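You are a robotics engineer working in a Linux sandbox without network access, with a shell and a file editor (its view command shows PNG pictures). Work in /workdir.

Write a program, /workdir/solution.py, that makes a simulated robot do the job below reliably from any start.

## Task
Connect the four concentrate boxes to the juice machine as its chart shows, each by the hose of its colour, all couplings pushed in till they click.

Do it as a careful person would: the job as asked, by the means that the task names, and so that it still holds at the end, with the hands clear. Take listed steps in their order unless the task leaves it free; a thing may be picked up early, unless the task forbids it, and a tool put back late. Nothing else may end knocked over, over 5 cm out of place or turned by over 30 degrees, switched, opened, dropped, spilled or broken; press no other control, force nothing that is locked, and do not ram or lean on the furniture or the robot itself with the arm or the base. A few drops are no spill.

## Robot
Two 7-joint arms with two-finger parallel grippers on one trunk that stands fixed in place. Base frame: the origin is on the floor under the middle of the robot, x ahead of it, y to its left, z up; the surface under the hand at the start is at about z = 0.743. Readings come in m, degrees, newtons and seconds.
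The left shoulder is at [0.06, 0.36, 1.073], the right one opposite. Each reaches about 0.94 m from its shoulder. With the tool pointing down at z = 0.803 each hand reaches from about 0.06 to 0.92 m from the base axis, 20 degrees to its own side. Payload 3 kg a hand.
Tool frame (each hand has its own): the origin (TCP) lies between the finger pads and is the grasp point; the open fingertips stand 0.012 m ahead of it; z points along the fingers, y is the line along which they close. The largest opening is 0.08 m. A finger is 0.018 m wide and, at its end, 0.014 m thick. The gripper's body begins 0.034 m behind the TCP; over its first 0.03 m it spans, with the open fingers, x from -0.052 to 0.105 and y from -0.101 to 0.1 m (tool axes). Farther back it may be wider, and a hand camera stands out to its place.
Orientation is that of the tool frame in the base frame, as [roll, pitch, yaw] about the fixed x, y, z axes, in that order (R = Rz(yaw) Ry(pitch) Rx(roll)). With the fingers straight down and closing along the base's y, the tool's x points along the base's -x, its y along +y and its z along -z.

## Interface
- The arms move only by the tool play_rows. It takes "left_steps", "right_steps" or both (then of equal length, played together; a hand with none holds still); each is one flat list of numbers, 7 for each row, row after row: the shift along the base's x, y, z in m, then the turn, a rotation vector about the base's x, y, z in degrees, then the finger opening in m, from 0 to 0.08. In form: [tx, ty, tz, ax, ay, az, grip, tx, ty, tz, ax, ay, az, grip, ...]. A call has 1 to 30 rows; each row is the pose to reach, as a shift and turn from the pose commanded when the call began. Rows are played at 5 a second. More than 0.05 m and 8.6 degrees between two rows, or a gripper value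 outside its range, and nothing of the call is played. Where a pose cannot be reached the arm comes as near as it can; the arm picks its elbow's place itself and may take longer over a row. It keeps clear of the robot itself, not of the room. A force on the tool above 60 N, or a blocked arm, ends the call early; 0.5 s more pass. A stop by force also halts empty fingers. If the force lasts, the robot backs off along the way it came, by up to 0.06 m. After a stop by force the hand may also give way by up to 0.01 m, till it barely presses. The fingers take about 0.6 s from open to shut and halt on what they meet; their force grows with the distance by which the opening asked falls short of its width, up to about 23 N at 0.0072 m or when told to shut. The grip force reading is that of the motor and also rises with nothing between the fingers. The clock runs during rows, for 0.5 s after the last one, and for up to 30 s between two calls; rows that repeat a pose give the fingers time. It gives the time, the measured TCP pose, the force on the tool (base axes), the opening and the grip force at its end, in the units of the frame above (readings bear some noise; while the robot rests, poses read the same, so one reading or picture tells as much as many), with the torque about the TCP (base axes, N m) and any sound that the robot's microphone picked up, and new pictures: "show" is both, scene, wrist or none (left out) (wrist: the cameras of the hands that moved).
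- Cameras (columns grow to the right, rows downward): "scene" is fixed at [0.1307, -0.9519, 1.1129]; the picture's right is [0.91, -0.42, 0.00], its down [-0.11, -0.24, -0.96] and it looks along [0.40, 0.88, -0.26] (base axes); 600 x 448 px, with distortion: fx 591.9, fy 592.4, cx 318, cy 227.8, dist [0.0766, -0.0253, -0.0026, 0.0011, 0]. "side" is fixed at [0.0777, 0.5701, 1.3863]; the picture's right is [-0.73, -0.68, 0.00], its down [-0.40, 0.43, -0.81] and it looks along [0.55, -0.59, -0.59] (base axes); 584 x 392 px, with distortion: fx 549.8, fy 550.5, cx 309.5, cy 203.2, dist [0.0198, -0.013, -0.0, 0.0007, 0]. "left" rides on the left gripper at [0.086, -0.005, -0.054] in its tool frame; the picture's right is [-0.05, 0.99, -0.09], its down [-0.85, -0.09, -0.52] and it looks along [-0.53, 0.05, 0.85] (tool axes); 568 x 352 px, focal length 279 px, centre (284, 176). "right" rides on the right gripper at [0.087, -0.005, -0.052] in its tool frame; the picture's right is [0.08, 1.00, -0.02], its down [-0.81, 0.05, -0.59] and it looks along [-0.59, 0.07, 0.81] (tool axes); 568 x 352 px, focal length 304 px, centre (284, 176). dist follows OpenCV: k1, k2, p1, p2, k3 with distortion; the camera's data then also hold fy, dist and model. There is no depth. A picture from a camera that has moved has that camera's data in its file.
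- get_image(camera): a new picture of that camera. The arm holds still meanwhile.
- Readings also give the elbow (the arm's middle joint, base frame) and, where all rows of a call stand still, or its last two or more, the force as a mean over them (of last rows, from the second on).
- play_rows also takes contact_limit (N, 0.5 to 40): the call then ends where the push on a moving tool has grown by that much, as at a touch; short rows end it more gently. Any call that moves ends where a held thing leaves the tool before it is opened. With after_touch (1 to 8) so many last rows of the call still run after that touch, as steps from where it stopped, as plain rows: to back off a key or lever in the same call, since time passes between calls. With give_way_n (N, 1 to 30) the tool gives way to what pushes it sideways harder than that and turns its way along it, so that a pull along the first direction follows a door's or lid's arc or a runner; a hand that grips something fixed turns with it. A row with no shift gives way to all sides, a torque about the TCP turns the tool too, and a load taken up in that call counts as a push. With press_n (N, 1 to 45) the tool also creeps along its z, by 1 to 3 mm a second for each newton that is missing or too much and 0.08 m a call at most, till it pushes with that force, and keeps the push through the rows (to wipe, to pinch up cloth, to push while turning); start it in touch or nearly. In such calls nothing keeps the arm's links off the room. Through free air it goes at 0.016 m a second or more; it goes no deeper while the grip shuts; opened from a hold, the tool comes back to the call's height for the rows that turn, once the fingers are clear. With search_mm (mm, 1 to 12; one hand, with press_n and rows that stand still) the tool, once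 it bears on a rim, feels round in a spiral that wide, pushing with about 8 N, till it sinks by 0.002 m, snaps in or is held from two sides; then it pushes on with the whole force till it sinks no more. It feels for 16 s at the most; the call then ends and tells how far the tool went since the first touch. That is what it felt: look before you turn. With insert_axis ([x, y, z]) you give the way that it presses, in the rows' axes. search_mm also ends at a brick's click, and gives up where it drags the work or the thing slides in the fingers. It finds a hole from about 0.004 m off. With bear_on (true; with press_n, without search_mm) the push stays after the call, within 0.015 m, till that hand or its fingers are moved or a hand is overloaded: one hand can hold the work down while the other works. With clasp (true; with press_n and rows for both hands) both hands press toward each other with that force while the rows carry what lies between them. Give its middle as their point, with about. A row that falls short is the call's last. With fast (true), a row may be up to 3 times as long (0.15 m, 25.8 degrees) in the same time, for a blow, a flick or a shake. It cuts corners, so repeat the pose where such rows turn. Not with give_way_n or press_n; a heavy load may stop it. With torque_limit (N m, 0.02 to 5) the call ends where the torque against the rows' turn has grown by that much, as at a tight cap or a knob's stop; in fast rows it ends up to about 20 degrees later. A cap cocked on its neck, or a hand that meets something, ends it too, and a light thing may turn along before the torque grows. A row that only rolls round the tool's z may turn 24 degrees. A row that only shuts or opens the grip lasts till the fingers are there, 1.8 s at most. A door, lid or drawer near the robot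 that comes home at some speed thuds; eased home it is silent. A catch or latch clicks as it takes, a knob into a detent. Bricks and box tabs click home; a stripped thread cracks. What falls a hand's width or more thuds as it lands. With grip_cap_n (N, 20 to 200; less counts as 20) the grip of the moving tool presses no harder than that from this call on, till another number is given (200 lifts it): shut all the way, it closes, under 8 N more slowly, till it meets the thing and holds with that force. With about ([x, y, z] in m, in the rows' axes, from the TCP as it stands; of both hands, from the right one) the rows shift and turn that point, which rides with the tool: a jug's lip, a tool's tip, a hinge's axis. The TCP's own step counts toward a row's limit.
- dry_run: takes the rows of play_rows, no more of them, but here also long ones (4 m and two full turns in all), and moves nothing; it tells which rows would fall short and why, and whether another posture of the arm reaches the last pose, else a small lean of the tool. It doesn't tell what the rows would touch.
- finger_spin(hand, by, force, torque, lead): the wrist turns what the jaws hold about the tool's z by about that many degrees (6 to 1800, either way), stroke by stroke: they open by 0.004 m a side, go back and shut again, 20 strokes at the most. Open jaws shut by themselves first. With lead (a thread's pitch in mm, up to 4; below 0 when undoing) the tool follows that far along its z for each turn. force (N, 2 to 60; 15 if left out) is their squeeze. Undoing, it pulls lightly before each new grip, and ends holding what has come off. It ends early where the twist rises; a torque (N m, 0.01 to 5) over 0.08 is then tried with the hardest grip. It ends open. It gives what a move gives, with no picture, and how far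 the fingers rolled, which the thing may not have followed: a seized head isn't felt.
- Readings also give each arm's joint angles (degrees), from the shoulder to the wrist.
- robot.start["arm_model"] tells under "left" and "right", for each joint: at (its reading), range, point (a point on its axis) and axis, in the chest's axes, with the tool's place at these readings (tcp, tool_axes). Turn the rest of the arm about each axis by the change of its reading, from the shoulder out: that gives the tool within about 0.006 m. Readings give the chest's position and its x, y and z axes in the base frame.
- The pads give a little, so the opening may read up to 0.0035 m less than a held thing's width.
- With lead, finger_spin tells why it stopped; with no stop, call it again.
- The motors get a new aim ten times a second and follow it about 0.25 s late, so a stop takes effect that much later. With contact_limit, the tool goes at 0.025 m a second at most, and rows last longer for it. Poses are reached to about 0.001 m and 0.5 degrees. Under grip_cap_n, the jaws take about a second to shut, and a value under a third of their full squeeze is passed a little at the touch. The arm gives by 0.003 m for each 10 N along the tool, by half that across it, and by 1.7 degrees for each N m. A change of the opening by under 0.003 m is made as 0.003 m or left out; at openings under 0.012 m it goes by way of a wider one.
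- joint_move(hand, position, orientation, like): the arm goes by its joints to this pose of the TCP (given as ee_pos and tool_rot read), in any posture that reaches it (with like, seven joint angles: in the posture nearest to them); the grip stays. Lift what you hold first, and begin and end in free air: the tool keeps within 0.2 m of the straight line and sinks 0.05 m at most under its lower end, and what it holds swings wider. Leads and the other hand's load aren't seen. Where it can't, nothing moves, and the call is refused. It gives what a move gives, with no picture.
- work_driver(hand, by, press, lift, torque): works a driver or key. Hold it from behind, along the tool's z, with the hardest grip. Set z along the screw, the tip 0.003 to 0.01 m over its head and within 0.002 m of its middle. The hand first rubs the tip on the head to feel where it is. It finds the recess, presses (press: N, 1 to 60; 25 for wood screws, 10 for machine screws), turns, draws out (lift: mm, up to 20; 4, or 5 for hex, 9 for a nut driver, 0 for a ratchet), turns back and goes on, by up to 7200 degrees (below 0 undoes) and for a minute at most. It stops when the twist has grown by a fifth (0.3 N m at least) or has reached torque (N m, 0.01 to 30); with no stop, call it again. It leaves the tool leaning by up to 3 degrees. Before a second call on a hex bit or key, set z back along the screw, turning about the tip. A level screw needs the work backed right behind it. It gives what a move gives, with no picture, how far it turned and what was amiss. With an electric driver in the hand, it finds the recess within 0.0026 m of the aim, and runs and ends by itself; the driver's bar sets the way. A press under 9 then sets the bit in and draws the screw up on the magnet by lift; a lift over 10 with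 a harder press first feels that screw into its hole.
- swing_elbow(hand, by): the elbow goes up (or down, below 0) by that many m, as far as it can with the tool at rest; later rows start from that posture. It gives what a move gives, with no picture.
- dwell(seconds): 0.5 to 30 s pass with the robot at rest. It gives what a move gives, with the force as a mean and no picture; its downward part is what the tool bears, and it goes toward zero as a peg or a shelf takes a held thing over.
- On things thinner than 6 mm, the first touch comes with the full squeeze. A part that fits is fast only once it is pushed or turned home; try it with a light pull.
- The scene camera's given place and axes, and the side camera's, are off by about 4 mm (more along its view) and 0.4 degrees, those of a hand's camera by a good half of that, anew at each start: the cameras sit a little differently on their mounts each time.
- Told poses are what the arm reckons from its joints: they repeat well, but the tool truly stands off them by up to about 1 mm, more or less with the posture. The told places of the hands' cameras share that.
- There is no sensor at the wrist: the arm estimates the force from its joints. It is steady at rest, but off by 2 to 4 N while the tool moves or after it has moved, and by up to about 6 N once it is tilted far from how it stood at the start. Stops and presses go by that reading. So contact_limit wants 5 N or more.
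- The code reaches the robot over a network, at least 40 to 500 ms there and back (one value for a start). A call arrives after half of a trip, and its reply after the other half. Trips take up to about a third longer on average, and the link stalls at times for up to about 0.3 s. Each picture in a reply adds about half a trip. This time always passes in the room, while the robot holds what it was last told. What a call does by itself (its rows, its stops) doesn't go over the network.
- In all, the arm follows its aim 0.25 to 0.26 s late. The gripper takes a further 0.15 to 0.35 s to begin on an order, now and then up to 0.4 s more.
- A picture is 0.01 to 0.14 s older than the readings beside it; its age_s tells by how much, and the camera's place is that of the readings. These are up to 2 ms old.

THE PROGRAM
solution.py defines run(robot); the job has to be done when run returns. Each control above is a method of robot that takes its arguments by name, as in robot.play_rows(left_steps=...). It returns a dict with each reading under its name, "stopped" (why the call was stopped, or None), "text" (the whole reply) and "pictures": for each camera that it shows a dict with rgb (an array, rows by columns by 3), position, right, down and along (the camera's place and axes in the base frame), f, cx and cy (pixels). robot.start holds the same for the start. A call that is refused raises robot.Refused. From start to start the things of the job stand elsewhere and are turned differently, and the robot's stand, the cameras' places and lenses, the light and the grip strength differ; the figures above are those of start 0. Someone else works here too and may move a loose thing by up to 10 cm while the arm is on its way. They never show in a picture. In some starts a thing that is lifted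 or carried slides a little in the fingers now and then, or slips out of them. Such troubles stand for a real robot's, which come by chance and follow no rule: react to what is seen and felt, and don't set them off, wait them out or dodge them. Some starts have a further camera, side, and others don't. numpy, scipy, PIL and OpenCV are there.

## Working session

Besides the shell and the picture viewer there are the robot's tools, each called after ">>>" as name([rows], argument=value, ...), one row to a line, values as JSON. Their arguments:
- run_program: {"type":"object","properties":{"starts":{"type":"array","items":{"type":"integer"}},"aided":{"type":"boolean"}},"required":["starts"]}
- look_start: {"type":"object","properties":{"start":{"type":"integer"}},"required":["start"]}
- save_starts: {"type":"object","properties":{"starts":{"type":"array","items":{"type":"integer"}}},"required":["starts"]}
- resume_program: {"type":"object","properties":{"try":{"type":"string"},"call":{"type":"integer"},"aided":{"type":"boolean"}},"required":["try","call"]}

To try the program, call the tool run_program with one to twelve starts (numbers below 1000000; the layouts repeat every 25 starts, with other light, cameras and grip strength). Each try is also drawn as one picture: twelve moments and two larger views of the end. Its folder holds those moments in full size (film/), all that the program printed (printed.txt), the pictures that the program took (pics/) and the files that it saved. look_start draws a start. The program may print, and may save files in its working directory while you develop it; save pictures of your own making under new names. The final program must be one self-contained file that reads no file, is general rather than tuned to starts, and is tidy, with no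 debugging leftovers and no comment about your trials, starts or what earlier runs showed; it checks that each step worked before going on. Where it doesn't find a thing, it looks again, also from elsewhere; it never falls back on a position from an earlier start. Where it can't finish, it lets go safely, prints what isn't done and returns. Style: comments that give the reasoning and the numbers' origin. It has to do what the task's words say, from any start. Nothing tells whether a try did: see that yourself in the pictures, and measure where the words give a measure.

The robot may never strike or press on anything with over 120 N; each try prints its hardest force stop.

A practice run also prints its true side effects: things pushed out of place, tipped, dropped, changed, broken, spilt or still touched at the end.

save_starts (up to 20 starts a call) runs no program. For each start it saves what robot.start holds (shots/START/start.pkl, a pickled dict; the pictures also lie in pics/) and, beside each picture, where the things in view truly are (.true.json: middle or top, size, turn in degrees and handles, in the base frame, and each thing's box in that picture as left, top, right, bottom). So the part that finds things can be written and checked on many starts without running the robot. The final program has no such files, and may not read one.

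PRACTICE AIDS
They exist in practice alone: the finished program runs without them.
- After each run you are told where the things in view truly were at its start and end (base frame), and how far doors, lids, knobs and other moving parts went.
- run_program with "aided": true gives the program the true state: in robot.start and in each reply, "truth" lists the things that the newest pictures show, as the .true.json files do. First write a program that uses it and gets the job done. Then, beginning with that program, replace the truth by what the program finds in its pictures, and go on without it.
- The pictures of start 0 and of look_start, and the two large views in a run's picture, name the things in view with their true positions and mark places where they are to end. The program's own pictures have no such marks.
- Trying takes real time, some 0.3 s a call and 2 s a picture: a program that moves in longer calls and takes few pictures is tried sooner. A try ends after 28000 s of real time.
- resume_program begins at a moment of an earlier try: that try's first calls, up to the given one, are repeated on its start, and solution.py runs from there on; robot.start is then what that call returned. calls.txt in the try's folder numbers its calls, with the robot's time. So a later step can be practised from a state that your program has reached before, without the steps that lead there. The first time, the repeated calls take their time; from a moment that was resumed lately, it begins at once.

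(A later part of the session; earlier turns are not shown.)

```bash
cd /workdir && cat src/e_bench.py src/dev_tail.py
```

```text
# ---------------------------------------------------------------------- looking at the table

# When a look fails, the next one is taken from this much elsewhere.
VIEW_SHIFTS = np.array([[0, 0, 0], [-0.04, 0.08, 0.06], [0.03, -0.08, 0.04]])
# The same, to the left and upward, for tries at a hole; the search finds it from 4 mm off.
AIMS = ((0, 0.0005), (0, -0.003), (0.004, 0), (-0.004, 0), (0, -0.007), (0, 0.004))


class Unfinished(Exception):
    """The job can't be taken any further."""


@dataclass(frozen=True)
class End:
    """One end of a hose, named for where it belongs: at the "machine" or at its "box"."""
    colour: str
    goal: str

    @property
    def other(self):
        return End(self.colour, "box" if self.goal == "machine" else "machine")


ENDS = [End(colour, goal) for colour in COLOURS for goal in ("machine", "box")]


class Bench:
    """What is known of the things on the table, and the looks that tell it."""

    def __init__(self, arms):
        self.arms = arms
        self.casts, self.offsets = dict.fromkeys(HANDS, 1.0), dict.fromkeys(HANDS, 0.0)
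        self.ports, self.boxes = {}, {}  # by colour
        self.loose = {}  # the frames of the couplings that lie about, by end
        self.hidden = {}  # the same for one that is only reckoned from its hose
        self.half_in = set()  # the ends that stand in their holes without having clicked
        self.clicked = set()  # the ends that were heard to go home
        self.plugged = set()  # those of them that are still seen there
        self.views = []  # of the hoses as they now lie
        self.port_error = 0.0  # how far to the left of where they were seen the ports were felt
        self.aims = {end: itertools.cycle(AIMS) for end in ENDS}
        self.tried = {end: [] for end in ENDS}  # the poses of grips that led to no hole
        self.toil = dict.fromkeys(ENDS, 0)  # one for each move of an end, three for each that failed

    def hole(self, end):
        """The frame of the port or socket for an end; x leads into it."""
        if end.goal == "machine":
            return Frame(np.array([0, PORT_Y[self.ports[end.colour]] + self.port_error, HOLE_HEIGHT]))
        box = self.boxes[end.colour]
        return Frame(box.world([-BOX_DEPTH / 2, 0, HOLE_HEIGHT]), box.heading)

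    def place_box(self, colour, socket):
        self.boxes[colour] = Frame(socket.world([BOX_DEPTH / 2, 0, 0]) * [1, 1, 0], socket.heading)
        NOTE['boxes'] = {c: (b.origin, b.heading) for c, b in self.boxes.items()}  #dev

    def side(self, end):
        """1 for the end that belongs on its hose's left, -1 for the other."""
        return np.sign(self.hole(end).origin[1] - self.hole(end.other).origin[1])

    def tall_things(self):
        return [CABINET, PORT_BLOCK] + [box_outline(box.origin, box.heading) for box in self.boxes.values()]

    def obstacles(self):
        """The outlines of all that a hand on the table has to keep off."""
        stubs = [rectangle(hole.origin, hole.heading, -0.042, 0, 0.011) for hole in map(self.hole, self.plugged)]
        return self.tall_things() + stubs

    def has_room(self, end, depth):
        """Whether a hand can bring an end so deep into its hole."""
        pose = plug_pose(self.hole(end), depth)
        return hand_room(pose.at, pose.heading, pose.tilt, self.tall_things()) > 0

    def view(self, hand):
        return View(self.arms.picture(hand), self.arms.frame, self.casts[hand], self.offsets[hand])

    def overview(self, tilt, shift):
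        """A view of each half of the table from above its front edge."""
        self.arms.opening = dict.fromkeys(HANDS, 0.08)
        poses = {hand: camera_pose(shift + [-0.36, 0.27 * side, 0.5], 0, tilt) for hand, side in HANDS.items()}
        self.arms.play({hand: [pose] for hand, pose in poses.items()})
        for hand, pose in poses.items():
            self.arms.untwist(hand, pose)
        return [self.view(hand) for hand in HANDS]

    def locate_machine(self):
        """Find the machine, take up its frame and read its chart."""
        for shift in VIEW_SHIFTS:
            self.arms.frame = base = Frame(np.zeros(3))
            self.arms.play({hand: [Pose(shift + [0.45, 0.24 * side, 1.15], -22 * side, 38)]
                            for hand, side in HANDS.items()})
            pictures = {hand: self.arms.picture(hand) for hand in HANDS}
            self.offsets = {hand: camera_offset(View(pictures[hand], base), self.arms.pose(hand)) for hand in HANDS}
            machine = find_machine([View(pictures[hand], base, offset=self.offsets[hand]) for hand in HANDS])
            log('machine', machine); NOTE['machine'] = machine and (machine.origin, machine.heading)  #dev
            if machine is None:
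                continue
            self.arms.frame, self.casts = machine, dict.fromkeys(HANDS, 1.0)
            self.casts = dict(zip(HANDS, map(colour_cast, self.overview(-7, shift))))
            self.ports = read_chart([View(pictures[hand], machine, self.casts[hand], self.offsets[hand]) for hand in HANDS])
            log('ports', self.ports); NOTE['casts'] = self.casts; NOTE['offsets'] = self.offsets  #dev
            if self.ports:
                return
        raise Unfinished("the machine's chart can't be read")

    def locate_boxes(self):
        for shift in VIEW_SHIFTS:
            boxes = find_boxes(self.overview(17, shift))
            if boxes:
                self.boxes = boxes
                NOTE['boxes'] = {c: (b.origin, b.heading) for c, b in boxes.items()}  #dev
                return
        raise Unfinished("the four boxes can't be made out")

    def add_view(self, view):
        """Keep a view of the hoses, without the colours of the chart and the boxes."""
        view.blank(grid([0.042, 0.4], [-0.16, 0.16], [0.05, 0.44]))
        for box in self.boxes.values():
            view.blank(box.world(grid([-0.084, 0.084], [-0.056, 0.056], [0.015, 0.195])))
        self.views.append(view)

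    def check_plugged(self, views):
        """A click is trusted while anything of the coupling shows, since hoses may hide most of it.
        After a pop, the one that shows least has come off."""
        fills = {end: filling(views, end.colour, self.hole(end)) for end in ENDS}
        emptiest = sorted(self.clicked, key=fills.get)[:self.arms.heard["pop"]]
        self.arms.heard["pop"] = 0
        self.clicked -= {end for end in emptiest if fills[end] < 0.22}
        self.plugged = {end for end in self.clicked if fills[end] > 0.05}
        self.half_in = {end for end in ENDS if fills[end] > 0.3} - self.clicked
        log('  filled', ' '.join('%.2f' % fills[e] + '*' * (e in self.clicked) for e in ENDS))  #dev
        if self.plugged != self.clicked: log('NOTE unseen', self.clicked - self.plugged)  #dev
        if self.half_in: log('NOTE half', self.half_in)  #dev

    def locate_couplings(self, shift):
        views = self.overview(-7, shift)
        self.check_plugged(views)
        self.views, self.loose, self.hidden = [], {}, {}
        for view in views:
            self.add_view(view)
        for colour in {end.colour for end in ENDS if end not in self.plugged}:
            self.locate_ends(colour)
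        self.half_in -= self.loose.keys()
        self.mark_couplings()

    def locate_ends(self, colour):
        """Find the loose ends of one hose; the one further left is to go to the hole further left."""
        ends = sorted((end for end in ENDS if end.colour == colour and end not in self.plugged), key=self.side)
        fits = [(score, coupling) for view, side in zip(self.views, HANDS.values())
                for score, coupling in fit_couplings(view, colour, np.array([-0.13, 0.28 * side, HEX_WIDTH / 2]),
                                                     steps(0, 345, 15), 0.24, 0.32, 0.002, least=0.25)
                if not self.is_plugged(view, coupling)]
        found = [coupling for score, coupling in distinct(fits, 0.04)[:len(ends)] if score > SURE_COUPLING]
        log('couplings', colour, ['%.2f %.3f %.3f %d' % (s, *c.origin[:2], wrap(c.heading)) for s, c in distinct(fits, 0.04)[:3]])  #dev
        record = self.loose
        if fits and not found and len(ends) == 2:  # poor fits are pieces of the hose, which lead to an end
            traces = [trace_hose(self.views, colour, piece) for _, piece in distinct(fits, 0.04)[:8]]
            *_, before, last = max(traces, key=len)
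            found, record = [Frame(last + 3 * (last - before), heading_of(last - before))], self.hidden
        for coupling in found:
            rest = [other.origin for other in found if other is not coupling]
            far = rest[0] if rest else trace_hose(self.views, colour, coupling)[-1]
            record[ends[-1] if coupling.origin[1] > far[1] else ends[0]] = coupling

    def mark_couplings(self):
        """Glare turns parts of an orange coupling yellow; they mustn't pass for another hose."""
        for view, (end, coupling) in itertools.product(self.views, self.loose.items()):
            view.blank(coupling.world(grid([-0.016, 0.016], [-0.011, 0.011], [0, 0.004])), keep=end.colour)

    def is_plugged(self, view, coupling):
        """Whether what seems to lie on the table is a plugged coupling higher up on the same ray."""
        ray = view.position - coupling.origin
        raised = coupling.origin + ray * (HOLE_HEIGHT - coupling.origin[2]) / ray[2]
        return any(np.linalg.norm(self.hole(end).world([-HEX_LENGTH / 2, 0, 0]) - raised) < 0.022
                   for end in self.plugged | self.half_in)

    def hose(self, end):
        """Points 1 cm apart from an end along its hose. An end that is hidden or hangs over the edge
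        is reckoned from the other one, as if the unseen rest of the hose ran straight on."""
        known = self.loose | self.hidden
        if end in known:
            return trace_hose(self.views, end.colour, known[end])
        hole = self.hole(end.other)
        other = known.get(end.other, Frame(hole.world([-HEX_LENGTH / 2, 0, 0]), hole.heading))
        seen = trace_hose(self.views, end.colour, other)
        rest = np.arange(1, 100 * HOSE_LENGTH + 5 - len(seen))
        return np.vstack([seen, seen[-1] + np.outer(rest, seen[-1] - seen[-2]) * [1, 1, 0]])[::-1]

    def look_at_socket(self, hand, end):
        """Correct a box's place by its socket, seen from straight ahead. False if it isn't there."""
        hole = self.hole(end)
        self.arms.opening[hand] = 0.08
        self.approach(hand, Pose(hole.world([-0.17, 0, 0]), hole.heading))
        NOTE['hole'] = (hole.origin, hole.heading, end.colour)  #dev
        socket = find_socket(self.view(hand), hole)
        NOTE.pop('hole')  #dev
        if socket:
            self.place_box(end.colour, socket)
        return socket is not None

    def look_closer(self, hand, end, pose):
        """Look down on where an end is to be gripped. False if its coupling is no longer there."""
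        self.arms.opening[hand] = 0.08
        self.approach(hand, pose)
        self.add_view(self.view(hand))
        view, coupling = self.views[-1], self.loose.get(end)
        if coupling is None or view.distance(coupling.world(grid([-0.03, 0.03], [-0.01, 0.01], 0))).max() > 1:
            return True
        fits = list(fit_couplings(view, end.colour, coupling.origin, coupling.heading + steps(-24, 24, 3), 0.02, 0.02, 0.001))
        log('closer', end, ['%.2f %.3f %.3f %d' % (s, *c.origin[:2], wrap(c.heading)) for s, c in fits])  #dev
        self.loose[end] = best_of(fits) or coupling
        self.mark_couplings()
        return bool(fits)

    def approach(self, hand, pose):
        """Bring a hand over a pose, from the front so as to miss the machine; the other one makes room."""
        other, = HANDS.keys() - {hand}
        aside = Pose(self.arms.frame.local([0.4, 0.55 * HANDS[other], 1.2]), 0)
        return self.arms.play({hand: way_out(pose)[:0:-1], other: [aside]})

    def descend(self, hand, pose):
        return self.approach(hand, pose) and self.arms.feel(hand, way_out(pose)[0], pose)

    def withdraw(self, hand):
        """Take an empty hand up by feel: a plugged hose that has caught on it could tip its box. If
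        one has, the hand goes down again and slips out from under it."""
        arms, start = self.arms, self.arms.pose(hand)
        for way in (0, 90, -90, 180):
            if arms.feel(hand, *way_out(arms.pose(hand))):
                return
            if not arms.last["stopped"]:
                break
            log('NOTE hooked')  #dev
            low = start.shifted(0.01 * UP)
            arms.feel(hand, low, low.shifted(0.05 * direction(start.heading + way)))
        # The wrist can't right itself here; in free air the next overview will see to that.
        high = arms.pose(hand).at_height(0.4)
        arms.feel(hand, high, high.shifted(min(0, -0.25 - high.at[0]) * direction(0)))


def way_out(pose):
    """Upright, then straight up, then forward to pass the machine, and higher than a hose reaches.
    Over the boxes the hand keeps its lean, without which it may not reach that far."""
    over = pose.upright(TRAVEL_HEIGHT)
    front = over.shifted([min(0, -0.12 - over.at[0]), 0, 0.06])
    if pose.at[2] > OVER_BOXES:
        return [pose, pose.at_height(TRAVEL_HEIGHT), front]
    return [pose.upright(pose.at[2] + 0.07), over, front]


# --------------------------------------------------------------------------- backing the boxes

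def is_ready(bench, colour):
    """Whether a box may stay as it is: backed within the cameras' error, in reach of its hose, and
    square enough to leave the hand room at all holes near it."""
    box, (low, high) = bench.boxes[colour], slot_limits(bench.ports[colour])
    roomy = all(bench.has_room(end, NIPPLE_LENGTH) for end in set(ENDS) - bench.plugged
                if abs(bench.hole(end).origin[1] - box.origin[1]) < 0.19)
    return (is_backed(box.origin, box.heading, *((12, 0.01) if roomy else (3.5, 0.007)))
            and all(low - 0.008 < y < high + 0.008 for _, y, _ in box.world(grid([-0.08, 0.08], 0, 0))))


def do_push(bench, push):
    arms, hand, rest, stalls = bench.arms, push.hand, push.path, 0
    arms.opening[hand] = push.opening
    if bench.descend(hand, rest[0]):
        # A box sticks and slips. At 8 mm a second its jerks stay small, and 40 N is more than it
        # needs. After a stop the push goes on from there, for as long as it gets further.
        while len(rest) > 1 and stalls < 2:
            if arms.move(hand, *rest[1:7], step=0.002, contact_limit=max(40 - np.linalg.norm(arms.force(hand)), 10)):
                rest, stalls = rest[6:], 0
                continue
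            here = arms.pose(hand).at
            made = np.argmin([np.linalg.norm(pose.at - here) for pose in rest])
            rest = [pose.shifted((here - rest[made].at) * [0.5, 0.5, 0]) for pose in rest[made:]]
            stalls = 0 if made else stalls + 1
        first, touch, here = push.path[0], push.path[RUN_UP], arms.pose(hand)
        arms.move(hand, here.shifted(1.3 * turned(first.at - touch.at, here.heading - first.heading)), step=0.005)
    bench.withdraw(hand)


def back_boxes(bench, tried):
    """Find the boxes and push those that need it against the rail, with a new look after a push on each side."""
    while True:
        bench.locate_boxes()
        plans = []
        for side in HANDS.values():
            movable = [colour for colour, box in bench.boxes.items()
                       if box.origin[1] * side > 0 and End(colour, "box") not in bench.plugged
                       and not is_ready(bench, colour) and sum(push.colour == colour for push in tried) < 9]
            if movable:
                plans.append(plan_pushes(bench.arms, bench.boxes, movable, bench.ports, tried))
                log('plan', ' ; '.join('%s z%d%s n%d > %.3f %.3f %.0f' % (p.colour, 100 * p.path[0].at[2], '*' * (p.opening > .02), len(p.path), *p.result.origin[:2], p.result.heading) for p in plans[-1]))  #dev
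        if not any(plans):
            return
        for plan in filter(None, plans):
            do_push(bench, plan[0])
            tried.append(plan[0])




import sys, pickle, time
_out = sys.stdout
_log = open('log.txt', 'w', buffering=1)
_n = [0, 0]
np.set_printoptions(precision=4, suppress=True, linewidth=200)
def log(*a): print(*a, file=_log)
def trace_call(arms, paths, options, final=True):
    l = arms.last; _n[1] += 1
    extra = [x[:150] for x in l['text'].split('\n') if not x.startswith(('left', 'right', 'chest', 'clock', 'pictures', 'truth', 'stop')) or 'reach' in x[:40] or 'clear' in x[:80]]
    options = {k: round(v) for k, v in options.items() if k not in ('insert_axis', 'about')}
    for h in paths:
        p = arms.pose(h)
        if .012 < l[h + '_finger_gap'] < .022 and l.get('truth'):
            T = [Pose(p.at, 0, 30).rotation.apply(p.rotation.inv().apply(arms.frame.local(t['centre']) - p.at)) for t in l['truth'] if 'coupling' in t['name']]
            T = [t for t in T if np.linalg.norm(t) < .04]
            if T: extra = extra + ['IN %.0f %.0f' % (T[0][0] * 1000, T[0][2] * 1000)]
        miss = np.linalg.norm(paths[h][-1].at - p.at) if len(paths[h]) and final else 0
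        log(f"  c{_n[1]} t{l['clock']} {h[0]}", p.at, '%.0f %.0f %.0f' % (p.heading, p.tilt, p.roll), 'F', l[h + '_force'], 'g', l[h + '_finger_gap'], 'J', ' '.join('%d' % l[h + '_joint angles'][k] for k in (2, 4, 5, 6)),
            'MISS %.3f' % miss if miss > .004 and not l['stopped'] else '', {k: v for k, v in options.items() if k != 'insert_axis'} or '', (l['stopped'] or '').split('): ')[-1][:60], extra or '')
def trace_picture(arms, hand, reply):
    _n[0] += 1; _n[1] += 1
    log(f'  c{_n[1]} real {time.strftime("%H:%M:%S")} picture p{_n[0]:03d}_{hand}')
    pickle.dump({'pic': reply['pictures'][hand], 'truth': reply.get('truth'), 'state': {k: v for k, v in arms.last.items() if k not in ('pictures', 'truth')}, 'note': dict(NOTE)}, open(f'p{_n[0]:03d}_{hand}.pkl', 'wb'))
NOTE = {}

Pose.__repr__ = lambda p: '(%.3f %.3f %.4f h%d t%d)' % (*p.at, wrap(p.heading), p.tilt)
End.__repr__ = lambda e: e.colour + '/' + e.goal
Grip.__repr__ = lambda g: f'{g.hand} {g.pose}' + ' rake' * (not g.opening) + (f' -> {g.set_down}' if g.set_down else '')
def resumed(robot, origin, heading):
    if 'arm_model' not in robot.start:
        robot.start['arm_model'] = pickle.load(open('/workdir/shots/0/start.pkl','rb'))['arm_model']
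    b = Bench(Arms(robot)); b.arms.frame = Frame(np.array(origin), heading)
    for h in HANDS: b.arms.opening[h] = round(b.arms.gap(h), 3)
    return b
```

```bash
cd /workdir && cat src/f_grip.py src/g_job.py
```

```text
# ------------------------------------------------------------------------------ planning grips

# The pads have to cover half of the hexagon, or it pivots between them. Leaning as far as the table
# lets the camera, the gripper's lug then stays 3 mm short of a box when the coupling is home.
PLUG_TILT, PLUG_GRIP = 30, np.array([-0.011, 0, 0.0065])
OPENING = HEX_WIDTH + 0.016  # enough for the cameras' error; any wider takes neighbours along


@dataclass
class Grip:
    hand: str
    pose: Pose
    opening: float  # 0 for a rake with the shut fingertips
    set_down: Pose = None  # only for a grip that moves an end to where it can be taken for plugging
    lift: float = 0.0


def plug_pose(hole, depth, y=0.0, z=0.0):
    """The tool pose that holds a coupling's nipple so deep in a hole."""
    return Pose(hole.world(PLUG_GRIP + [depth - NIPPLE_LENGTH - HEX_LENGTH / 2, y, z]), hole.heading, PLUG_TILT)


def tightness(bench, hand, at, heading, tilt):
    """From 0 to 1 as poses come within 3 cm of an obstacle or of the arm's limits; inf beyond."""
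    margin = np.minimum(hand_room(at, heading, tilt, bench.obstacles()) - 0.006, bench.arms.access(hand, at, heading, tilt))
    return np.where(margin > 0, ramp(margin, 0.03, 0), np.inf)


def clutter(bench, colour, at, heading, half_length, half_width):
    """How many cm of hose of other colours lie in a rectangle round each place."""
    patch = grid(steps(-half_length, half_length, 0.003), steps(-half_width, half_width, 0.003), 0).reshape(-1, 3)
    points = at[:, None] * [1, 1, 0] + turned(patch, heading[:, None]) + HOSE_WIDTH * UP
    paint = ramp(paint_at(bench.views, set(COLOURS) - {colour}, points), 0.15, 0.6)
    return 100 * paint.sum(1) * 0.003 ** 2 / HOSE_WIDTH


def meets_coupling(bench, end, at, heading, tilt, opening):
    """Whether the fingers would land on another coupling, or the camera of a leaning hand, which
    rides 0.1 m behind them and 1 cm up."""
    others = [rectangle(coupling.origin, coupling.heading, -HEX_LENGTH / 2, HEX_LENGTH / 2, HEX_WIDTH / 2)
              for other, coupling in bench.loose.items() if other != end] + [CABINET]
    fingers = gap(rectangle(at, heading, -0.01, 0.014, opening / 2 + 0.014), others)
    camera = gap(rectangle(at, heading, -0.115, -0.085, 0.018), others)
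    return (fingers < 0) | (camera < 0) & (tilt == PLUG_TILT)


def plug_trouble(bench, end, hand, place, heading, spare=0.0):
    """How awkward it is to plug couplings that lie so; above 1 it won't do."""
    arms, hole, side = bench.arms, bench.hole(end), bench.side(end)
    at = place + turned(PLUG_GRIP, heading) + PLUG_GRIP[2] * UP
    # Turning the coupling the other way round to its hole would put a loop into the hose.
    no_loop = np.abs(side * arms.unwound(hand, at, heading) - 90) < 180
    reached = arms.reserve(hand, hole.world([-0.02, 0, 0]), hole.heading, PLUG_TILT) > 0
    trouble = (0.5 + 50 * spare) * tightness(bench, hand, at, heading, PLUG_TILT) + 2 * (overhang(at) > 0)
    trouble += clutter(bench, end.colour, place, heading, 0.024 + spare, 0.031 + spare)
    trouble += meets_coupling(bench, end, at, heading, PLUG_TILT, OPENING)
    return np.where(no_loop & reached, trouble, np.inf)


def plug_grip(bench, end):
    """The grip that takes an end straight to its hole, or None. It may be a little askew, since the
    closing fingers turn the coupling into line. One that was tried in vain isn't tried again."""
    def is_new(pose):
        return all(np.linalg.norm(old.at - pose.at) > 0.008 or abs(wrap(old.heading - pose.heading)) > 14
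                   for old in bench.tried[end])

    hole = bench.hole(end)
    coupling = bench.loose.get(end, hole)
    midway = (coupling.origin + hole.origin) / 2
    hands = sorted(HANDS, key=lambda hand: np.linalg.norm(bench.arms.shoulder(hand) - midway))
    if end not in bench.loose:
        pose = plug_pose(hole, 0.006)
        return Grip(hands[0], pose, OPENING) if end in bench.half_in and is_new(pose) else None
    for skew, hand in itertools.product((0, -10, 10, -20, 20), hands):
        pose = Pose(coupling.world(PLUG_GRIP), coupling.heading + skew, PLUG_TILT)
        place = Frame(pose.at, pose.heading).world([-PLUG_GRIP])
        if is_new(pose) and plug_trouble(bench, end, hand, place, np.array([pose.heading]), abs(skew) / 5000) < 1:
            return Grip(hand, pose, OPENING + abs(skew) / 2500)
    return None


def fingertip_drop(tilt):
    """How far the fingertips reach below the TCP."""
    return 0.012 * np.cos(np.radians(tilt)) + 0.009 * np.sin(np.radians(tilt))


def holds(bench, end, hose):
    """Ways to take hold of an end, as (cost, index of the hose's point, skew, grip): by the hexagon
    or by the hose, also askew."""
    index = np.array([0, *range(4, min(len(hose) - 2, 35), 2)])
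    seen = np.where(index, paint_at(bench.views, [end.colour], hose[None, index])[0] > 0.1, end in bench.loose)
    seen &= overhang(hose[index]) < 0.01
    along = heading_of(hose[np.maximum(index - 1, 0)] - hose[index + 1])
    lift = 0.08 + np.minimum(index, 16) / 400  # a hose that drags low sweeps the others along
    for hand, tilt, flip, skew in itertools.product(HANDS, (5, PLUG_TILT), (0, 180), (0, -20, 20, -40, 40)):
        heading, opening = along + flip + skew, OPENING + abs(skew) / 1600
        at = hose[index] * [1, 1, 0] + (fingertip_drop(tilt) + 0.0005) * UP
        beside = clutter(bench, end.colour, at, heading, 0.015, opening / 2 + 0.014)
        cost = tightness(bench, hand, at, heading, tilt) + (skew / 36) ** 2 + tilt / 100 + index / 8
        cost += np.minimum(beside, 3) * np.where(index, 1.5, 0.4)
        cost += 5 * meets_coupling(bench, end, at, heading, tilt, opening)
        # The hexagon is tall enough to be gripped over the top of a hose that lies beside it.
        at[0, 2] += HOSE_WIDTH * (beside[0] > 0.3)
        for i in np.flatnonzero(seen & np.isfinite(cost)):
            yield cost[i], index[i], skew, Grip(hand, Pose(at[i], heading[i], tilt), opening, lift=lift[i])


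def foresee(hose, index, shift, twist):
    """For shifts of a held point of a hose: how the hose turns there, how far it is drawn along, and
    where its end comes to lie and head. The hose swings about a point 0.3 m further on. A short end
    rides along with the hand and keeps 70 % of a further twist; a long one droops and follows as a
    trailer does, on a tractrix."""
    held, anchor, tail = hose[index], hose[min(index + 30, len(hose) - 1)], hose[0] - hose[index]
    turn = wrap(heading_of(held + shift - anchor) - heading_of(held - anchor))
    drawn = np.linalg.norm(held + shift - anchor, axis=1) - np.linalg.norm(held - anchor)
    aside = np.radians(wrap(heading_of(tail) - heading_of(-shift)))
    fading = np.exp(-100 * np.linalg.norm(shift, axis=1) / max(index, 1))
    trailing = np.degrees(2 * np.arctan(np.tan(aside / 2) * fading) - aside)
    end_turn = turn + 0.7 * twist + ramp(index, 10, 22) * (trailing - turn)
    return turn + twist, drawn, held + shift + turned(tail, end_turn), heading_of(hose[0] - hose[1]) + end_turn


def resting_place(bench, end, hose, index, skew, grip):
    """The best pose in which to let go of a hold, and its cost."""
    twists = [0] if index else steps(-60, 60, 30)
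    moves = grid(steps(-0.21, 0.21, 0.015), steps(-0.22, 0.22, 0.02), twists).reshape(-1, 3)
    shift, twist = moves * [1, 1, 0], moves[:, 2]
    turn, drawn, place, facing = foresee(hose, index, shift, twist)
    at, heading = grip.pose.at + shift, grip.pose.heading - skew + turn
    cost = np.linalg.norm(shift, axis=1) / 0.2 + (twist / 40) ** 2 + tightness(bench, grip.hand, at, heading, grip.pose.tilt)
    # Nothing may fall: a long end is hard to foresee, and the other end may have to be drawn up.
    tied = end.other in bench.plugged
    cost += overhang(place, (0.045 if tied else 0.07) + index / 600) / 0.012 + index * np.maximum(-shift[:, 0], 0)
    if not tied and end.other not in bench.loose and overhang(hose[-1]):
        cost += np.maximum(HOSE_LENGTH - len(hose) / 100 - drawn, 0) / 0.02
    # A hose is too stiff to be shoved, now or later on the way back to its hole: it would spring
    # back, make a loop or push its other end over the edge.
    side = bench.side(end)
    beyond = side * place[:, 1] - max(side * hose[0, 1], side * bench.hole(end).origin[1] + 0.1)
    cost += np.maximum(drawn / 0.1, -drawn / 0.025) + np.maximum(beyond, 0) / 0.08
    start = bench.arms.unwound(grip.hand, grip.pose.at, grip.pose.heading)
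    possible = np.abs(bench.arms.unwound(grip.hand, at, heading) - start) < 150
    possible &= (np.linalg.norm(place - hose[0], axis=1) > 0.025) & (overhang(at, 0.03) == 0)
    if tied:
        possible &= np.linalg.norm(at - bench.hole(end.other).origin, axis=1) < HOSE_LENGTH - index / 100
    possible &= cost < cost[possible].min(initial=np.inf) + 7
    if not possible.any():
        return np.inf, None
    trouble = [plug_trouble(bench, end, hand, place[possible], facing[possible], 0.015) for hand in HANDS]
    cost = cost[possible] + 2 * np.minimum(np.min(trouble, 0), 8)
    return cost.min(), Pose(at[possible][cost.argmin()], heading[possible][cost.argmin()], grip.pose.tilt)


def rakes(bench, end, hose):
    """Ways to draw an end forward with the shut fingertips, as (cost, grip). Edge on, the hand gets
    behind a hose that lies too near the boxes for it to close across it."""
    distances = steps(0, 0.16, 0.01)
    places = hose[0] - np.outer(distances, direction(0))
    distance = distances[np.argmax(gap(rectangle(places, 0, 0, 0, 0), bench.obstacles()) > 0.13)]
    index = np.arange(min(len(hose) - 1, 16) if distance > 0.02 else 0)
    along, behind = heading_of(hose[index] - hose[index + 1]), np.where(index < 4, 0.024, 0.015)[:, None]
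    for hand, heading, tilt in itertools.product(HANDS, (0, -15, 15, -30, 30), (12, 25)) if len(index) else ():
        at = hose[index] * [1, 1, 0] + behind * direction(heading) + (fingertip_drop(tilt) + 0.0012) * UP
        headings = np.full(len(index), heading)
        cost = 2.8 + tightness(bench, hand, at, headings, tilt) + index / 5 + tilt / 50 + abs(heading) / 60
        cost += np.minimum(clutter(bench, end.colour, at, headings, 0.012, 0.018), 3)
        cost += 5 * meets_coupling(bench, end, at, headings, tilt, 0) + (wrap(along - heading - 90, 180) / 30) ** 2
        for i in np.flatnonzero(np.isfinite(cost) & (np.abs(wrap(along, 180)) > 35)):
            pose = Pose(at[i], heading, tilt)
            yield cost[i], Grip(hand, pose, 0, pose.shifted(-(distance + 0.01) * direction(0)))


def freeing_grip(bench, end):
    """A grip that moves an end to where it can be taken for plugging, or None. Holds like those
    tried before count as worse."""
    def doubted(options):
        return sorted(((cost + sum(2 for old in bench.tried[end] if np.linalg.norm(old.at - grip.pose.at) < 0.025),
                        *rest, grip) for cost, *rest, grip in options), key=lambda option: option[0])

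    hose, kinds = bench.hose(end), set()
    (least, best), *_ = doubted(rakes(bench, end, hose)) or [(np.inf, None)]
    if best: log('  rake %.2f' % least, best)  #dev
    for cost, index, skew, grip in doubted(holds(bench, end, hose)):
        forward = direction(grip.pose.heading) @ (hose[index] - hose[index + 1]) > 0
        kind = (index // 4, grip.hand, forward)
        if kind not in kinds and cost + 0.5 < least:  # hardly any move costs less than that
            kinds.add(kind)
            more, grip.set_down = resting_place(bench, end, hose, index, skew, grip)
            if cost + more < least:
                log('  hold %.2f + %.2f at %d skew %d of %d' % (cost, more, index, skew, len(hose)))  #dev
                best, least = grip, cost + more
    return best


# ------------------------------------------------------------------------------------- the job

def feel_table(bench):
    """Take the table's height by a light touch: grips need it to a millimetre, the cameras give three."""
    arms = bench.arms
    spots = grid(steps(-0.24, -0.12, 0.02), steps(-0.45, 0.45, 0.03), fingertip_drop(0)).reshape(-1, 3)
    headings = np.zeros(len(spots))
    cost = (tightness(bench, "left", spots, headings, 0) + np.abs(spots[:, 1] - 0.2)
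            + clutter(bench, None, spots, headings, 0.03, 0.03))
    for spot in spots[np.argsort(cost)[:9:3]]:
        arms.opening["left"] = 0
        pose = Pose(spot, 0)
        touched = (bench.descend("left", pose.shifted(0.012 * UP))
                   and not arms.move("left", pose.shifted(-0.012 * UP), step=0.0015, contact_limit=6))
        error = arms.pose("left").at[2] - spot[2]
        bench.withdraw("left")
        log('table', touched, error, arms.frame.origin[2] + error)  #dev
        if touched and abs(error) < 0.006:  # any more, and it was a hose
            arms.frame = Frame(arms.frame.origin + error * UP, arms.frame.heading)
            NOTE['machine'] = (arms.frame.origin, arms.frame.heading)  #dev
            return


def touch_down(arms, hand, pose):
    """The last of the way down, with a lighter touch; gives the distance that is left."""
    arms.move(hand, pose, step=0.003, contact_limit=7)
    return np.linalg.norm(arms.pose(hand).at - pose.at)


def holds_hexagon(arms, hand):
    return abs(arms.gap(hand) - HEX_WIDTH + 0.001) < 0.002  # the pads give by about 1 mm


def holds_any(arms, hand):
    return 0.002 < arms.gap(hand) < 0.03


def take(bench, grip):
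    """Grip as planned. False if the fingers didn't get there or hold the wrong thing."""
    arms, hand = bench.arms, grip.hand
    arms.opening[hand] = grip.opening
    if not bench.descend(hand, grip.pose.shifted(0.025 * UP)):
        return False
    if touch_down(arms, hand, grip.pose) > (0.009 if grip.lift else 0.004):
        return False
    arms.grip(hand, 0)
    return not grip.opening or (holds_any if grip.set_down else holds_hexagon)(arms, hand)


def set_down(arms, hand, poses, lift):
    """Put what is held down at the first of some poses that it gets to, or else where it is."""
    for pose in poses:
        height = pose.at[2] + lift
        if holds_any(arms, hand) and arms.feel(hand, arms.pose(hand).upright(height), pose.upright(height)):
            break
    else:
        pose = arms.pose(hand).at_height(pose.at[2] + HOSE_WIDTH)
    if holds_any(arms, hand) and arms.feel(hand, pose.shifted(0.025 * UP)):
        touch_down(arms, hand, pose.shifted(0.002 * UP))


def carry(arms, hand, hole, aim):
    """Bring a held coupling before a hole, over the plugged ones; the hand turns only where its
    corners, 0.14 m out, miss the machine and the boxes. False if it is held up or lost on the way."""
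    held = arms.pose(hand)
    lifted, before = held.upright(0.1), plug_pose(hole, -0.03).upright(0.1)
    back = max(0, lifted.at[0] + 0.15) * ramp(abs(wrap(lifted.heading)), 15, 45)
    clear = lifted.shifted([-back, np.clip(before.at[1] - lifted.at[1], -back, back), 0])
    return (arms.feel(hand, held.shifted(0.025 * UP), lifted, clear, before, plug_pose(hole, -0.016, 0, 0.015))
            and holds_hexagon(arms, hand) and arms.feel(hand, plug_pose(hole, -0.015, *aim)))


def relax(arms, hand):
    """Take the load off a hand."""
    arms.move(hand, arms.pose(hand).shifted(GIVE * arms.force(hand)))


def push_in(arms, hand, hole, slack, aim):
    """Feel for a hole with the held coupling and push it in; a box may first slide back by its
    slack. True once it has clicked."""
    clicks, inward = arms.heard["snap"], direction(hole.heading)

    def is_pending():
        return arms.heard["snap"] == clicks and holds_any(arms, hand)

    def depth():
        return (arms.pose(hand).at - plug_pose(hole, 0).at) @ inward

    def note():  #dev
        log('  depth', hole.local(arms.pose(hand).at) - hole.local(plug_pose(hole, 0).at), arms.heard["snap"] > clicks, 'slack %.4f' % slack)  #dev

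    def wiggle(*forces):
        # The force is set by the arm's give, so the hand can't run on if the coupling yields. Any
        # load from the side binds the nipple, so the hand takes that off and circles about it.
        for force in forces:
            if is_pending() and depth() < slack + 2 * NIPPLE_LENGTH:
                at, advance = arms.pose(hand).at, GIVE * (force * inward + arms.force(hand))
                circle = [Pose(at + advance * ramp(phase, -0.5, 2), hole.heading + 3 * np.sin(phase), PLUG_TILT + 3 * np.cos(phase))
                          for phase in np.linspace(0, 2 * np.pi, 13)]
                nipple = (0.033 * inward - PLUG_GRIP[2] * UP) @ arms.frame.axes
                arms.move(hand, *circle, Pose(at + advance, hole.heading, PLUG_TILT), about=list(nipple))
                note()  #dev

    def regrip(pose):
        if is_pending():
            arms.picture(hand); log('NOTE regrip')  #dev
            relax(arms, hand)
            arms.grip(hand, 0.026)
            arms.move(hand, pose, step=0.004)
            arms.grip(hand, 0)

    arms.move(hand, plug_pose(hole, slack + 0.02, *aim), step=0.003, contact_limit=7)
    # The face may be 7 mm from where it was seen, so the depth alone proves little.
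    likely, surely = min(depth() + 0.007, 0.009), slack + 0.011
    inside = arms.pose(hand)
    for force in (26, 28):  # the first search may only slide a box home against the rail
        if is_pending() and depth() < surely:
            arms.move(hand, hold=11, press_n=18, search_mm=6, insert_axis=list(inward @ arms.frame.axes))
            note()  #dev
            inside = arms.pose(hand)
        wiggle(force)
    if depth() > likely:
        wiggle(30, 32, 34, 36, 38)
        # The coupling may have slid back between the fingers: push it from behind its hexagon.
        regrip(inside.shifted(-0.023 * inward))
        wiggle(30, 30, 33, 36, 39)
        regrip(inside.shifted(-0.004 * inward))
    if arms.heard["snap"] == clicks:
        arms.picture(hand)  #dev
        relax(arms, hand)
        arms.move(hand, arms.pose(hand).shifted(-(depth() + 0.015) * inward), step=0.003)
    return arms.heard["snap"] > clicks


def plug(bench, end, grip):
    """Plug a held end in and let go, or else put it down: a search in vain leaves it askew in the fingers."""
    arms, hand, hole, box = bench.arms, grip.hand, bench.hole(end), bench.boxes[end.colour]
    slack = max(hind_corner(box.origin, box.heading)[1], 0) if end.goal == "box" else 0.0
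    aim, half_in = next(bench.aims[end]), end in bench.half_in
    bench.clicked.discard(end)
    if not ((half_in or carry(arms, hand, hole, aim)) and push_in(arms, hand, hole, slack, aim)):
        log('plug', end, 'NONE')  #dev
        set_down(arms, hand, [plug_pose(hole, -0.09, 0, HEX_WIDTH / 2 - HOLE_HEIGHT) if half_in else grip.pose], 0.085)
        return False
    log('plug', end, 'CLICK')  #dev
    bench.clicked.add(end)
    relax(arms, hand)
    x, y, _ = hole.local(arms.pose(hand).at) - hole.local(plug_pose(hole, NIPPLE_LENGTH).at)
    if end.goal == "box":
        bench.place_box(end.colour, Frame(hole.world([min(x, slack), y, 0]), hole.heading))
    else:
        bench.port_error += 0.7 * y  # the nipple's play makes a single reading a little unsure
    arms.grip(hand, OPENING)
    # Where the fingers have slid forward, the gripper touches the face: it backs off before it rises.
    arms.feel(hand, arms.pose(hand).shifted(0.03 * UP - 0.04 * direction(hole.heading)))
    return True


def best_grip(bench, end):
    return plug_grip(bench, end) or freeing_grip(bench, end)


def next_move(bench):
    """The end to work on next and the grip for it. A hose that is begun gets finished. Otherwise the
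    hindmost comes first, to which plugged hoses would bar the way; once a hand has room behind all,
    one that could fall off the table does. The box's end leads and draws the hose after it, where
    the other end would shove it."""
    def rank(end):
        begun = end.other in bench.plugged
        places = np.array([bench.hose(either)[0] for either in {end, end.other} - bench.plugged])
        setbacks = bench.toil[end] // 9 + (not begun) * (end.goal == "machine")
        setbacks += End(end.colour, "box") not in bench.plugged and not is_ready(bench, end.colour)
        behind = places[:, 0].max()
        return (setbacks, end not in bench.half_in, not begun,
                -max(behind, -0.11), -overhang(places, 0.035).max(), -behind, bench.toil[end])

    def is_open(end):
        return (end not in bench.plugged and bench.toil[end] < 36 and bench.has_room(end, 0.004)
                and {end, end.other} & {*bench.loose, *bench.hidden, *bench.half_in, *bench.plugged})

    for end in sorted(filter(is_open, ENDS), key=rank):
        grip = best_grip(bench, end)
        if grip:
            return end, grip
    return None, None


def work_on(bench, end, grip, boxes_fresh):
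    """Take one end a step further, planned anew after a closer look. False if that went wrong."""
    if not bench.look_closer(grip.hand, end, grip.pose):
        bench.tried[end].append(grip.pose)
        return False
    grip = best_grip(bench, end) or grip
    if end.goal == "box" and end in bench.loose and not grip.set_down:
        if not (bench.look_at_socket(grip.hand, end) or boxes_fresh):
            return False
    log('GRIP', grip)  #dev
    worked = take(bench, grip)
    if not worked:
        log('take failed')  #dev
        bench.tried[end] += [grip.pose] * 3
    elif grip.set_down:
        bench.tried[end].append(grip.pose)
        if grip.lift:
            set_down(bench.arms, grip.hand, [grip.set_down, grip.pose], grip.lift)
        else:
            bench.arms.feel(grip.hand, grip.set_down)
    else:
        worked = plug(bench, end, grip)
    bench.arms.grip(grip.hand, grip.opening)
    bench.withdraw(grip.hand)
    return worked


def connect_all(bench):
    pushes, shifts = [], itertools.cycle(VIEW_SHIFTS)
    shift, worked = next(shifts), False
    for turn in range(36):
        if not worked:  # whatever went wrong, a box may have been moved
            back_boxes(bench, pushes)
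        bench.locate_couplings(shift)
        if len(bench.plugged) == len(ENDS):
            return
        if turn == 0:
            feel_table(bench)
        end, grip = next_move(bench)
        log('NEXT', end, grip)  #dev
        if end is None:
            shift, worked = next(shifts), False
            NOTE['idle'] = NOTE.get('idle', 0) + 1  #dev
            if NOTE['idle'] > 3: return  #dev
        else:
            worked = work_on(bench, end, grip, boxes_fresh=not worked)
            bench.toil[end] += 1 if worked else 3


def run(robot):
    bench = Bench(Arms(robot))
    try:
        bench.locate_machine()
        connect_all(bench)
    except Unfinished as reason:
        print(f"Stopped: {reason}.")
    for end in ENDS:
        if end not in bench.plugged:
            print(f"Not done: the {end.colour} hose isn't connected to the {end.goal}.")
```

```bash
cd /workdir && cat dev/build.sh dev/sum.sh dev/seg.sh dev/ed.py dev/top.py dev/pv.py; ls dev runs | head -100
```

```text
#!/bin/bash
# dev build: sources + logging tail (+ optional extra file); "final" strips the dev lines
cd /workdir
if [ "$1" = final ]; then
  cat src/[a-z]_*.py | grep -v '#dev$' | sed -e :a -e '/^\n*$/{$d;N;ba' -e '}' > solution.py
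else
  cat src/[a-z]_*.py src/dev_tail.py $1 > solution.py
fi
python -m py_compile solution.py && wc -l solution.py; rm -rf __pycache__
#!/bin/bash
# one line per step of each try
for d in runs/$1*; do echo "== $d $(grep -oE 'real [0-9:]+' $d/log.txt | sed -n '1p;$p' | tr '\n' ' ') untwist $(grep -c untwist $d/log.txt) reach $(grep -c 'out of reach' $d/log.txt)"
python - $d <<'PY'
import sys,re
out=[];c=''
for l in open(sys.argv[1]+'/log.txt'):
    m=re.match(r'  c(\d+)',l)
    if m: c=m[1]
    if l.startswith('plan'): out.append('P'+l[5:6].strip())
    elif l.startswith('NEXT'): w=l.split(); out.append('| c%s %s'%(c,'none' if w[1]=='None' else w[1][0]+w[1].split('/')[1][0]))
    elif l.startswith('GRIP'): out.append(l.split()[1][0].upper()+('rake' if 'rake' in l else 'free' if '->' in l else ''))
    elif l.startswith('take failed'): out.append('TAKE!')
    elif l.startswith('  depth'): out.append('+' if 'True' in l else '-')
    elif l.startswith('plug') and 'NONE' in l: out.append('NONE!')
    elif l.startswith('closer') and '[]' in l: out.append('GONE!')
    elif l.startswith('NOTE'): out.append(l[5:].strip())
    elif 'out of reach' in l: out.append('reach%s!'%c)
    elif 'passed its limit' in l: out.append('OVER%s!'%c)
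    elif re.search('left the|slip|thud',l): out.append('slip%s!'%c)
print(' '.join(out))
PY
done
#!/bin/bash
# log lines of a try from one call to another
awk -v a=$2 -v b=$3 '{ if (match($1,/^c[0-9]+$/)) c=substr($1,2)+0; if (c>=a && c<=b) print }' runs/$1/log.txt | sed -E 's/ real [0-9:]+ picture//; s/ t[0-9]+\.[0-9] / /; s/([ [-])0\./\1./g' | dev/short.sh ${4:-200}
def sub(f,*pairs):
    f='src/'+f if '/' not in f else f
    s=open(f).read()
    for a,b in zip(pairs[::2],pairs[1::2]):
        assert s.count(a)==1,(f,a,s.count(a)); s=s.replace(a,b)
    open(f,'w').write(s)
def between(f,a,b,new):
    """replace from a up to (not including) b"""
    f='src/'+f; s=open(f).read(); assert s.count(a)==1,(a,s.count(a)); i=s.index(a); j=s.index(b,i+len(a)) if b else len(s)
    open(f,'w').write(s[:i]+new+s[j:])
# python dev/top.py RUNDIR first last [cols] : rectified overviews before each step, with the grips
from lib import *
import re,os
d='runs/'+sys.argv[1]; L=open(d+'/log.txt').read().split('\n'); pics=[]; st=[]
for l in L:
    m=re.search(r'picture (p\d+_\w+)',l)
    if m: pics.append(m[1])
    if l.startswith('NEXT'): st.append([pics[-2:],l])
    if l.startswith('GRIP'): st[-1][1]=' '.join(st[-1][1].split()[:2])+l[4:]
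st.append([pics[-2:],'NEXT end'])
S=float(os.environ.get('S',.0028)); ims=[]
xs,ys=-steps(-.03,.42,S),-steps(-.6,.6,S); G=grid(xs,ys,.008); px=lambda x,y:(int((.6-y)/S),int((.03-x)/S))
for n,(ps,l) in list(enumerate(st))[int(sys.argv[2]):int(sys.argv[3])+1]:
    P=[load(f'{d}/{p}.pkl') for p in ps]; fr=Frame(*P[0]['note']['machine']); V=[View(p['pic'],fr,p['note']['casts'][q[5:]]) for p,q in zip(P,ps)]
    im=np.ascontiguousarray(bgr(np.where((G[...,1]>0)[...,None],V[0].read(G),V[1].read(G)),.85))
    q=[tuple(map(float,m)) for m in re.findall(r'\((\S+) (\S+) \S+ h',l)]
    if q: cv2.circle(im,px(*q[0]),6,(0,0,255),1)
    if len(q)>1: cv2.arrowedLine(im,px(*q[0]),px(*q[1]),(0,0,255),1)
    cv2.putText(im,'%d %s'%(n,' '.join(l.split()[1:3])),(3,im.shape[0]-4),0,.42,(0,255,255),1); ims.append(im)
mont(ims,'view/a.png',int(sys.argv[4]) if len(sys.argv)>4 else 3,1)
# python dev/pv.py RUNDIR cols scale n1 n2 ... : montage of the program's pictures, turned upright
from lib import *
ims=[]
for n in sys.argv[4:]:
    d=sys.argv[1]
    if ':' in n: d,n=n.split(':'); d=sys.argv[1].split('_')[0]+'_start'+d
    f=glob.glob('runs/%s/p%03d_*.pkl'%(d,int(n)))[0]; im=np.ascontiguousarray(bgr(load(f)['pic']['rgb'],.85)[::-1,::-1])
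    cv2.putText(im,f[5:-4],(3,14),0,.5,(0,255,255),1); ims.append(im)
mont(ims,'view/a.png',int(sys.argv[2]),float(sys.argv[3]))
dev:
a.py
base.py
build.sh
data.py
ed.py
exp.py
firsts.py
frame.py
geo.py
lib.py
mock.py
mont.py
odd.sh
plan_view.py
plugs.py
pv.py
replay.py
resumed.py
run_push.py
seg.sh
short.sh
stats.py
sum.sh
t1.py
t10.py
t11.py
t12.py
t13.py
t14.py
t15.py
t16.py
t17.py
t18.py
t19.py
t2.py
t20.py
t21.py
t22.py
t23.py
t24.py
t25.py
t26.py
t27.py
t3.py
t4.py
t5.py
t6.py
t7.py
t8.py
t9.py
top.py
x.py
x0.py

runs:
002_start8
004_start3
005_start3
006_start103
006_start128
006_start28
006_start3
006_start53
006_start78
007_start103
007_start153
007_start28
007_start3
007_start53
007_start78
008_start103
008_start153
008_start28
008_start3
008_start53
009_start200
009_start202
009_start204
009_start206
009_start208
009_start213
009_start216
009_start218
009_start219
009_start220
009_start222
009_start224
010_start103
010_start153
010_start28
010_start3
010_start53
010_start78
011_start301
011_start305
011_start307
011_start309
011_start310
011_start311
```

```bash
cd /workdir && dev/build.sh && cp -r src src_037 && timeout 500 python dev/mock.py 2>&1 | tail -5; df -h . | tail -1
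```

```text
1543 solution.py
ok, cut off
/dev/vda        252G  8.0G   74G  10% /
```

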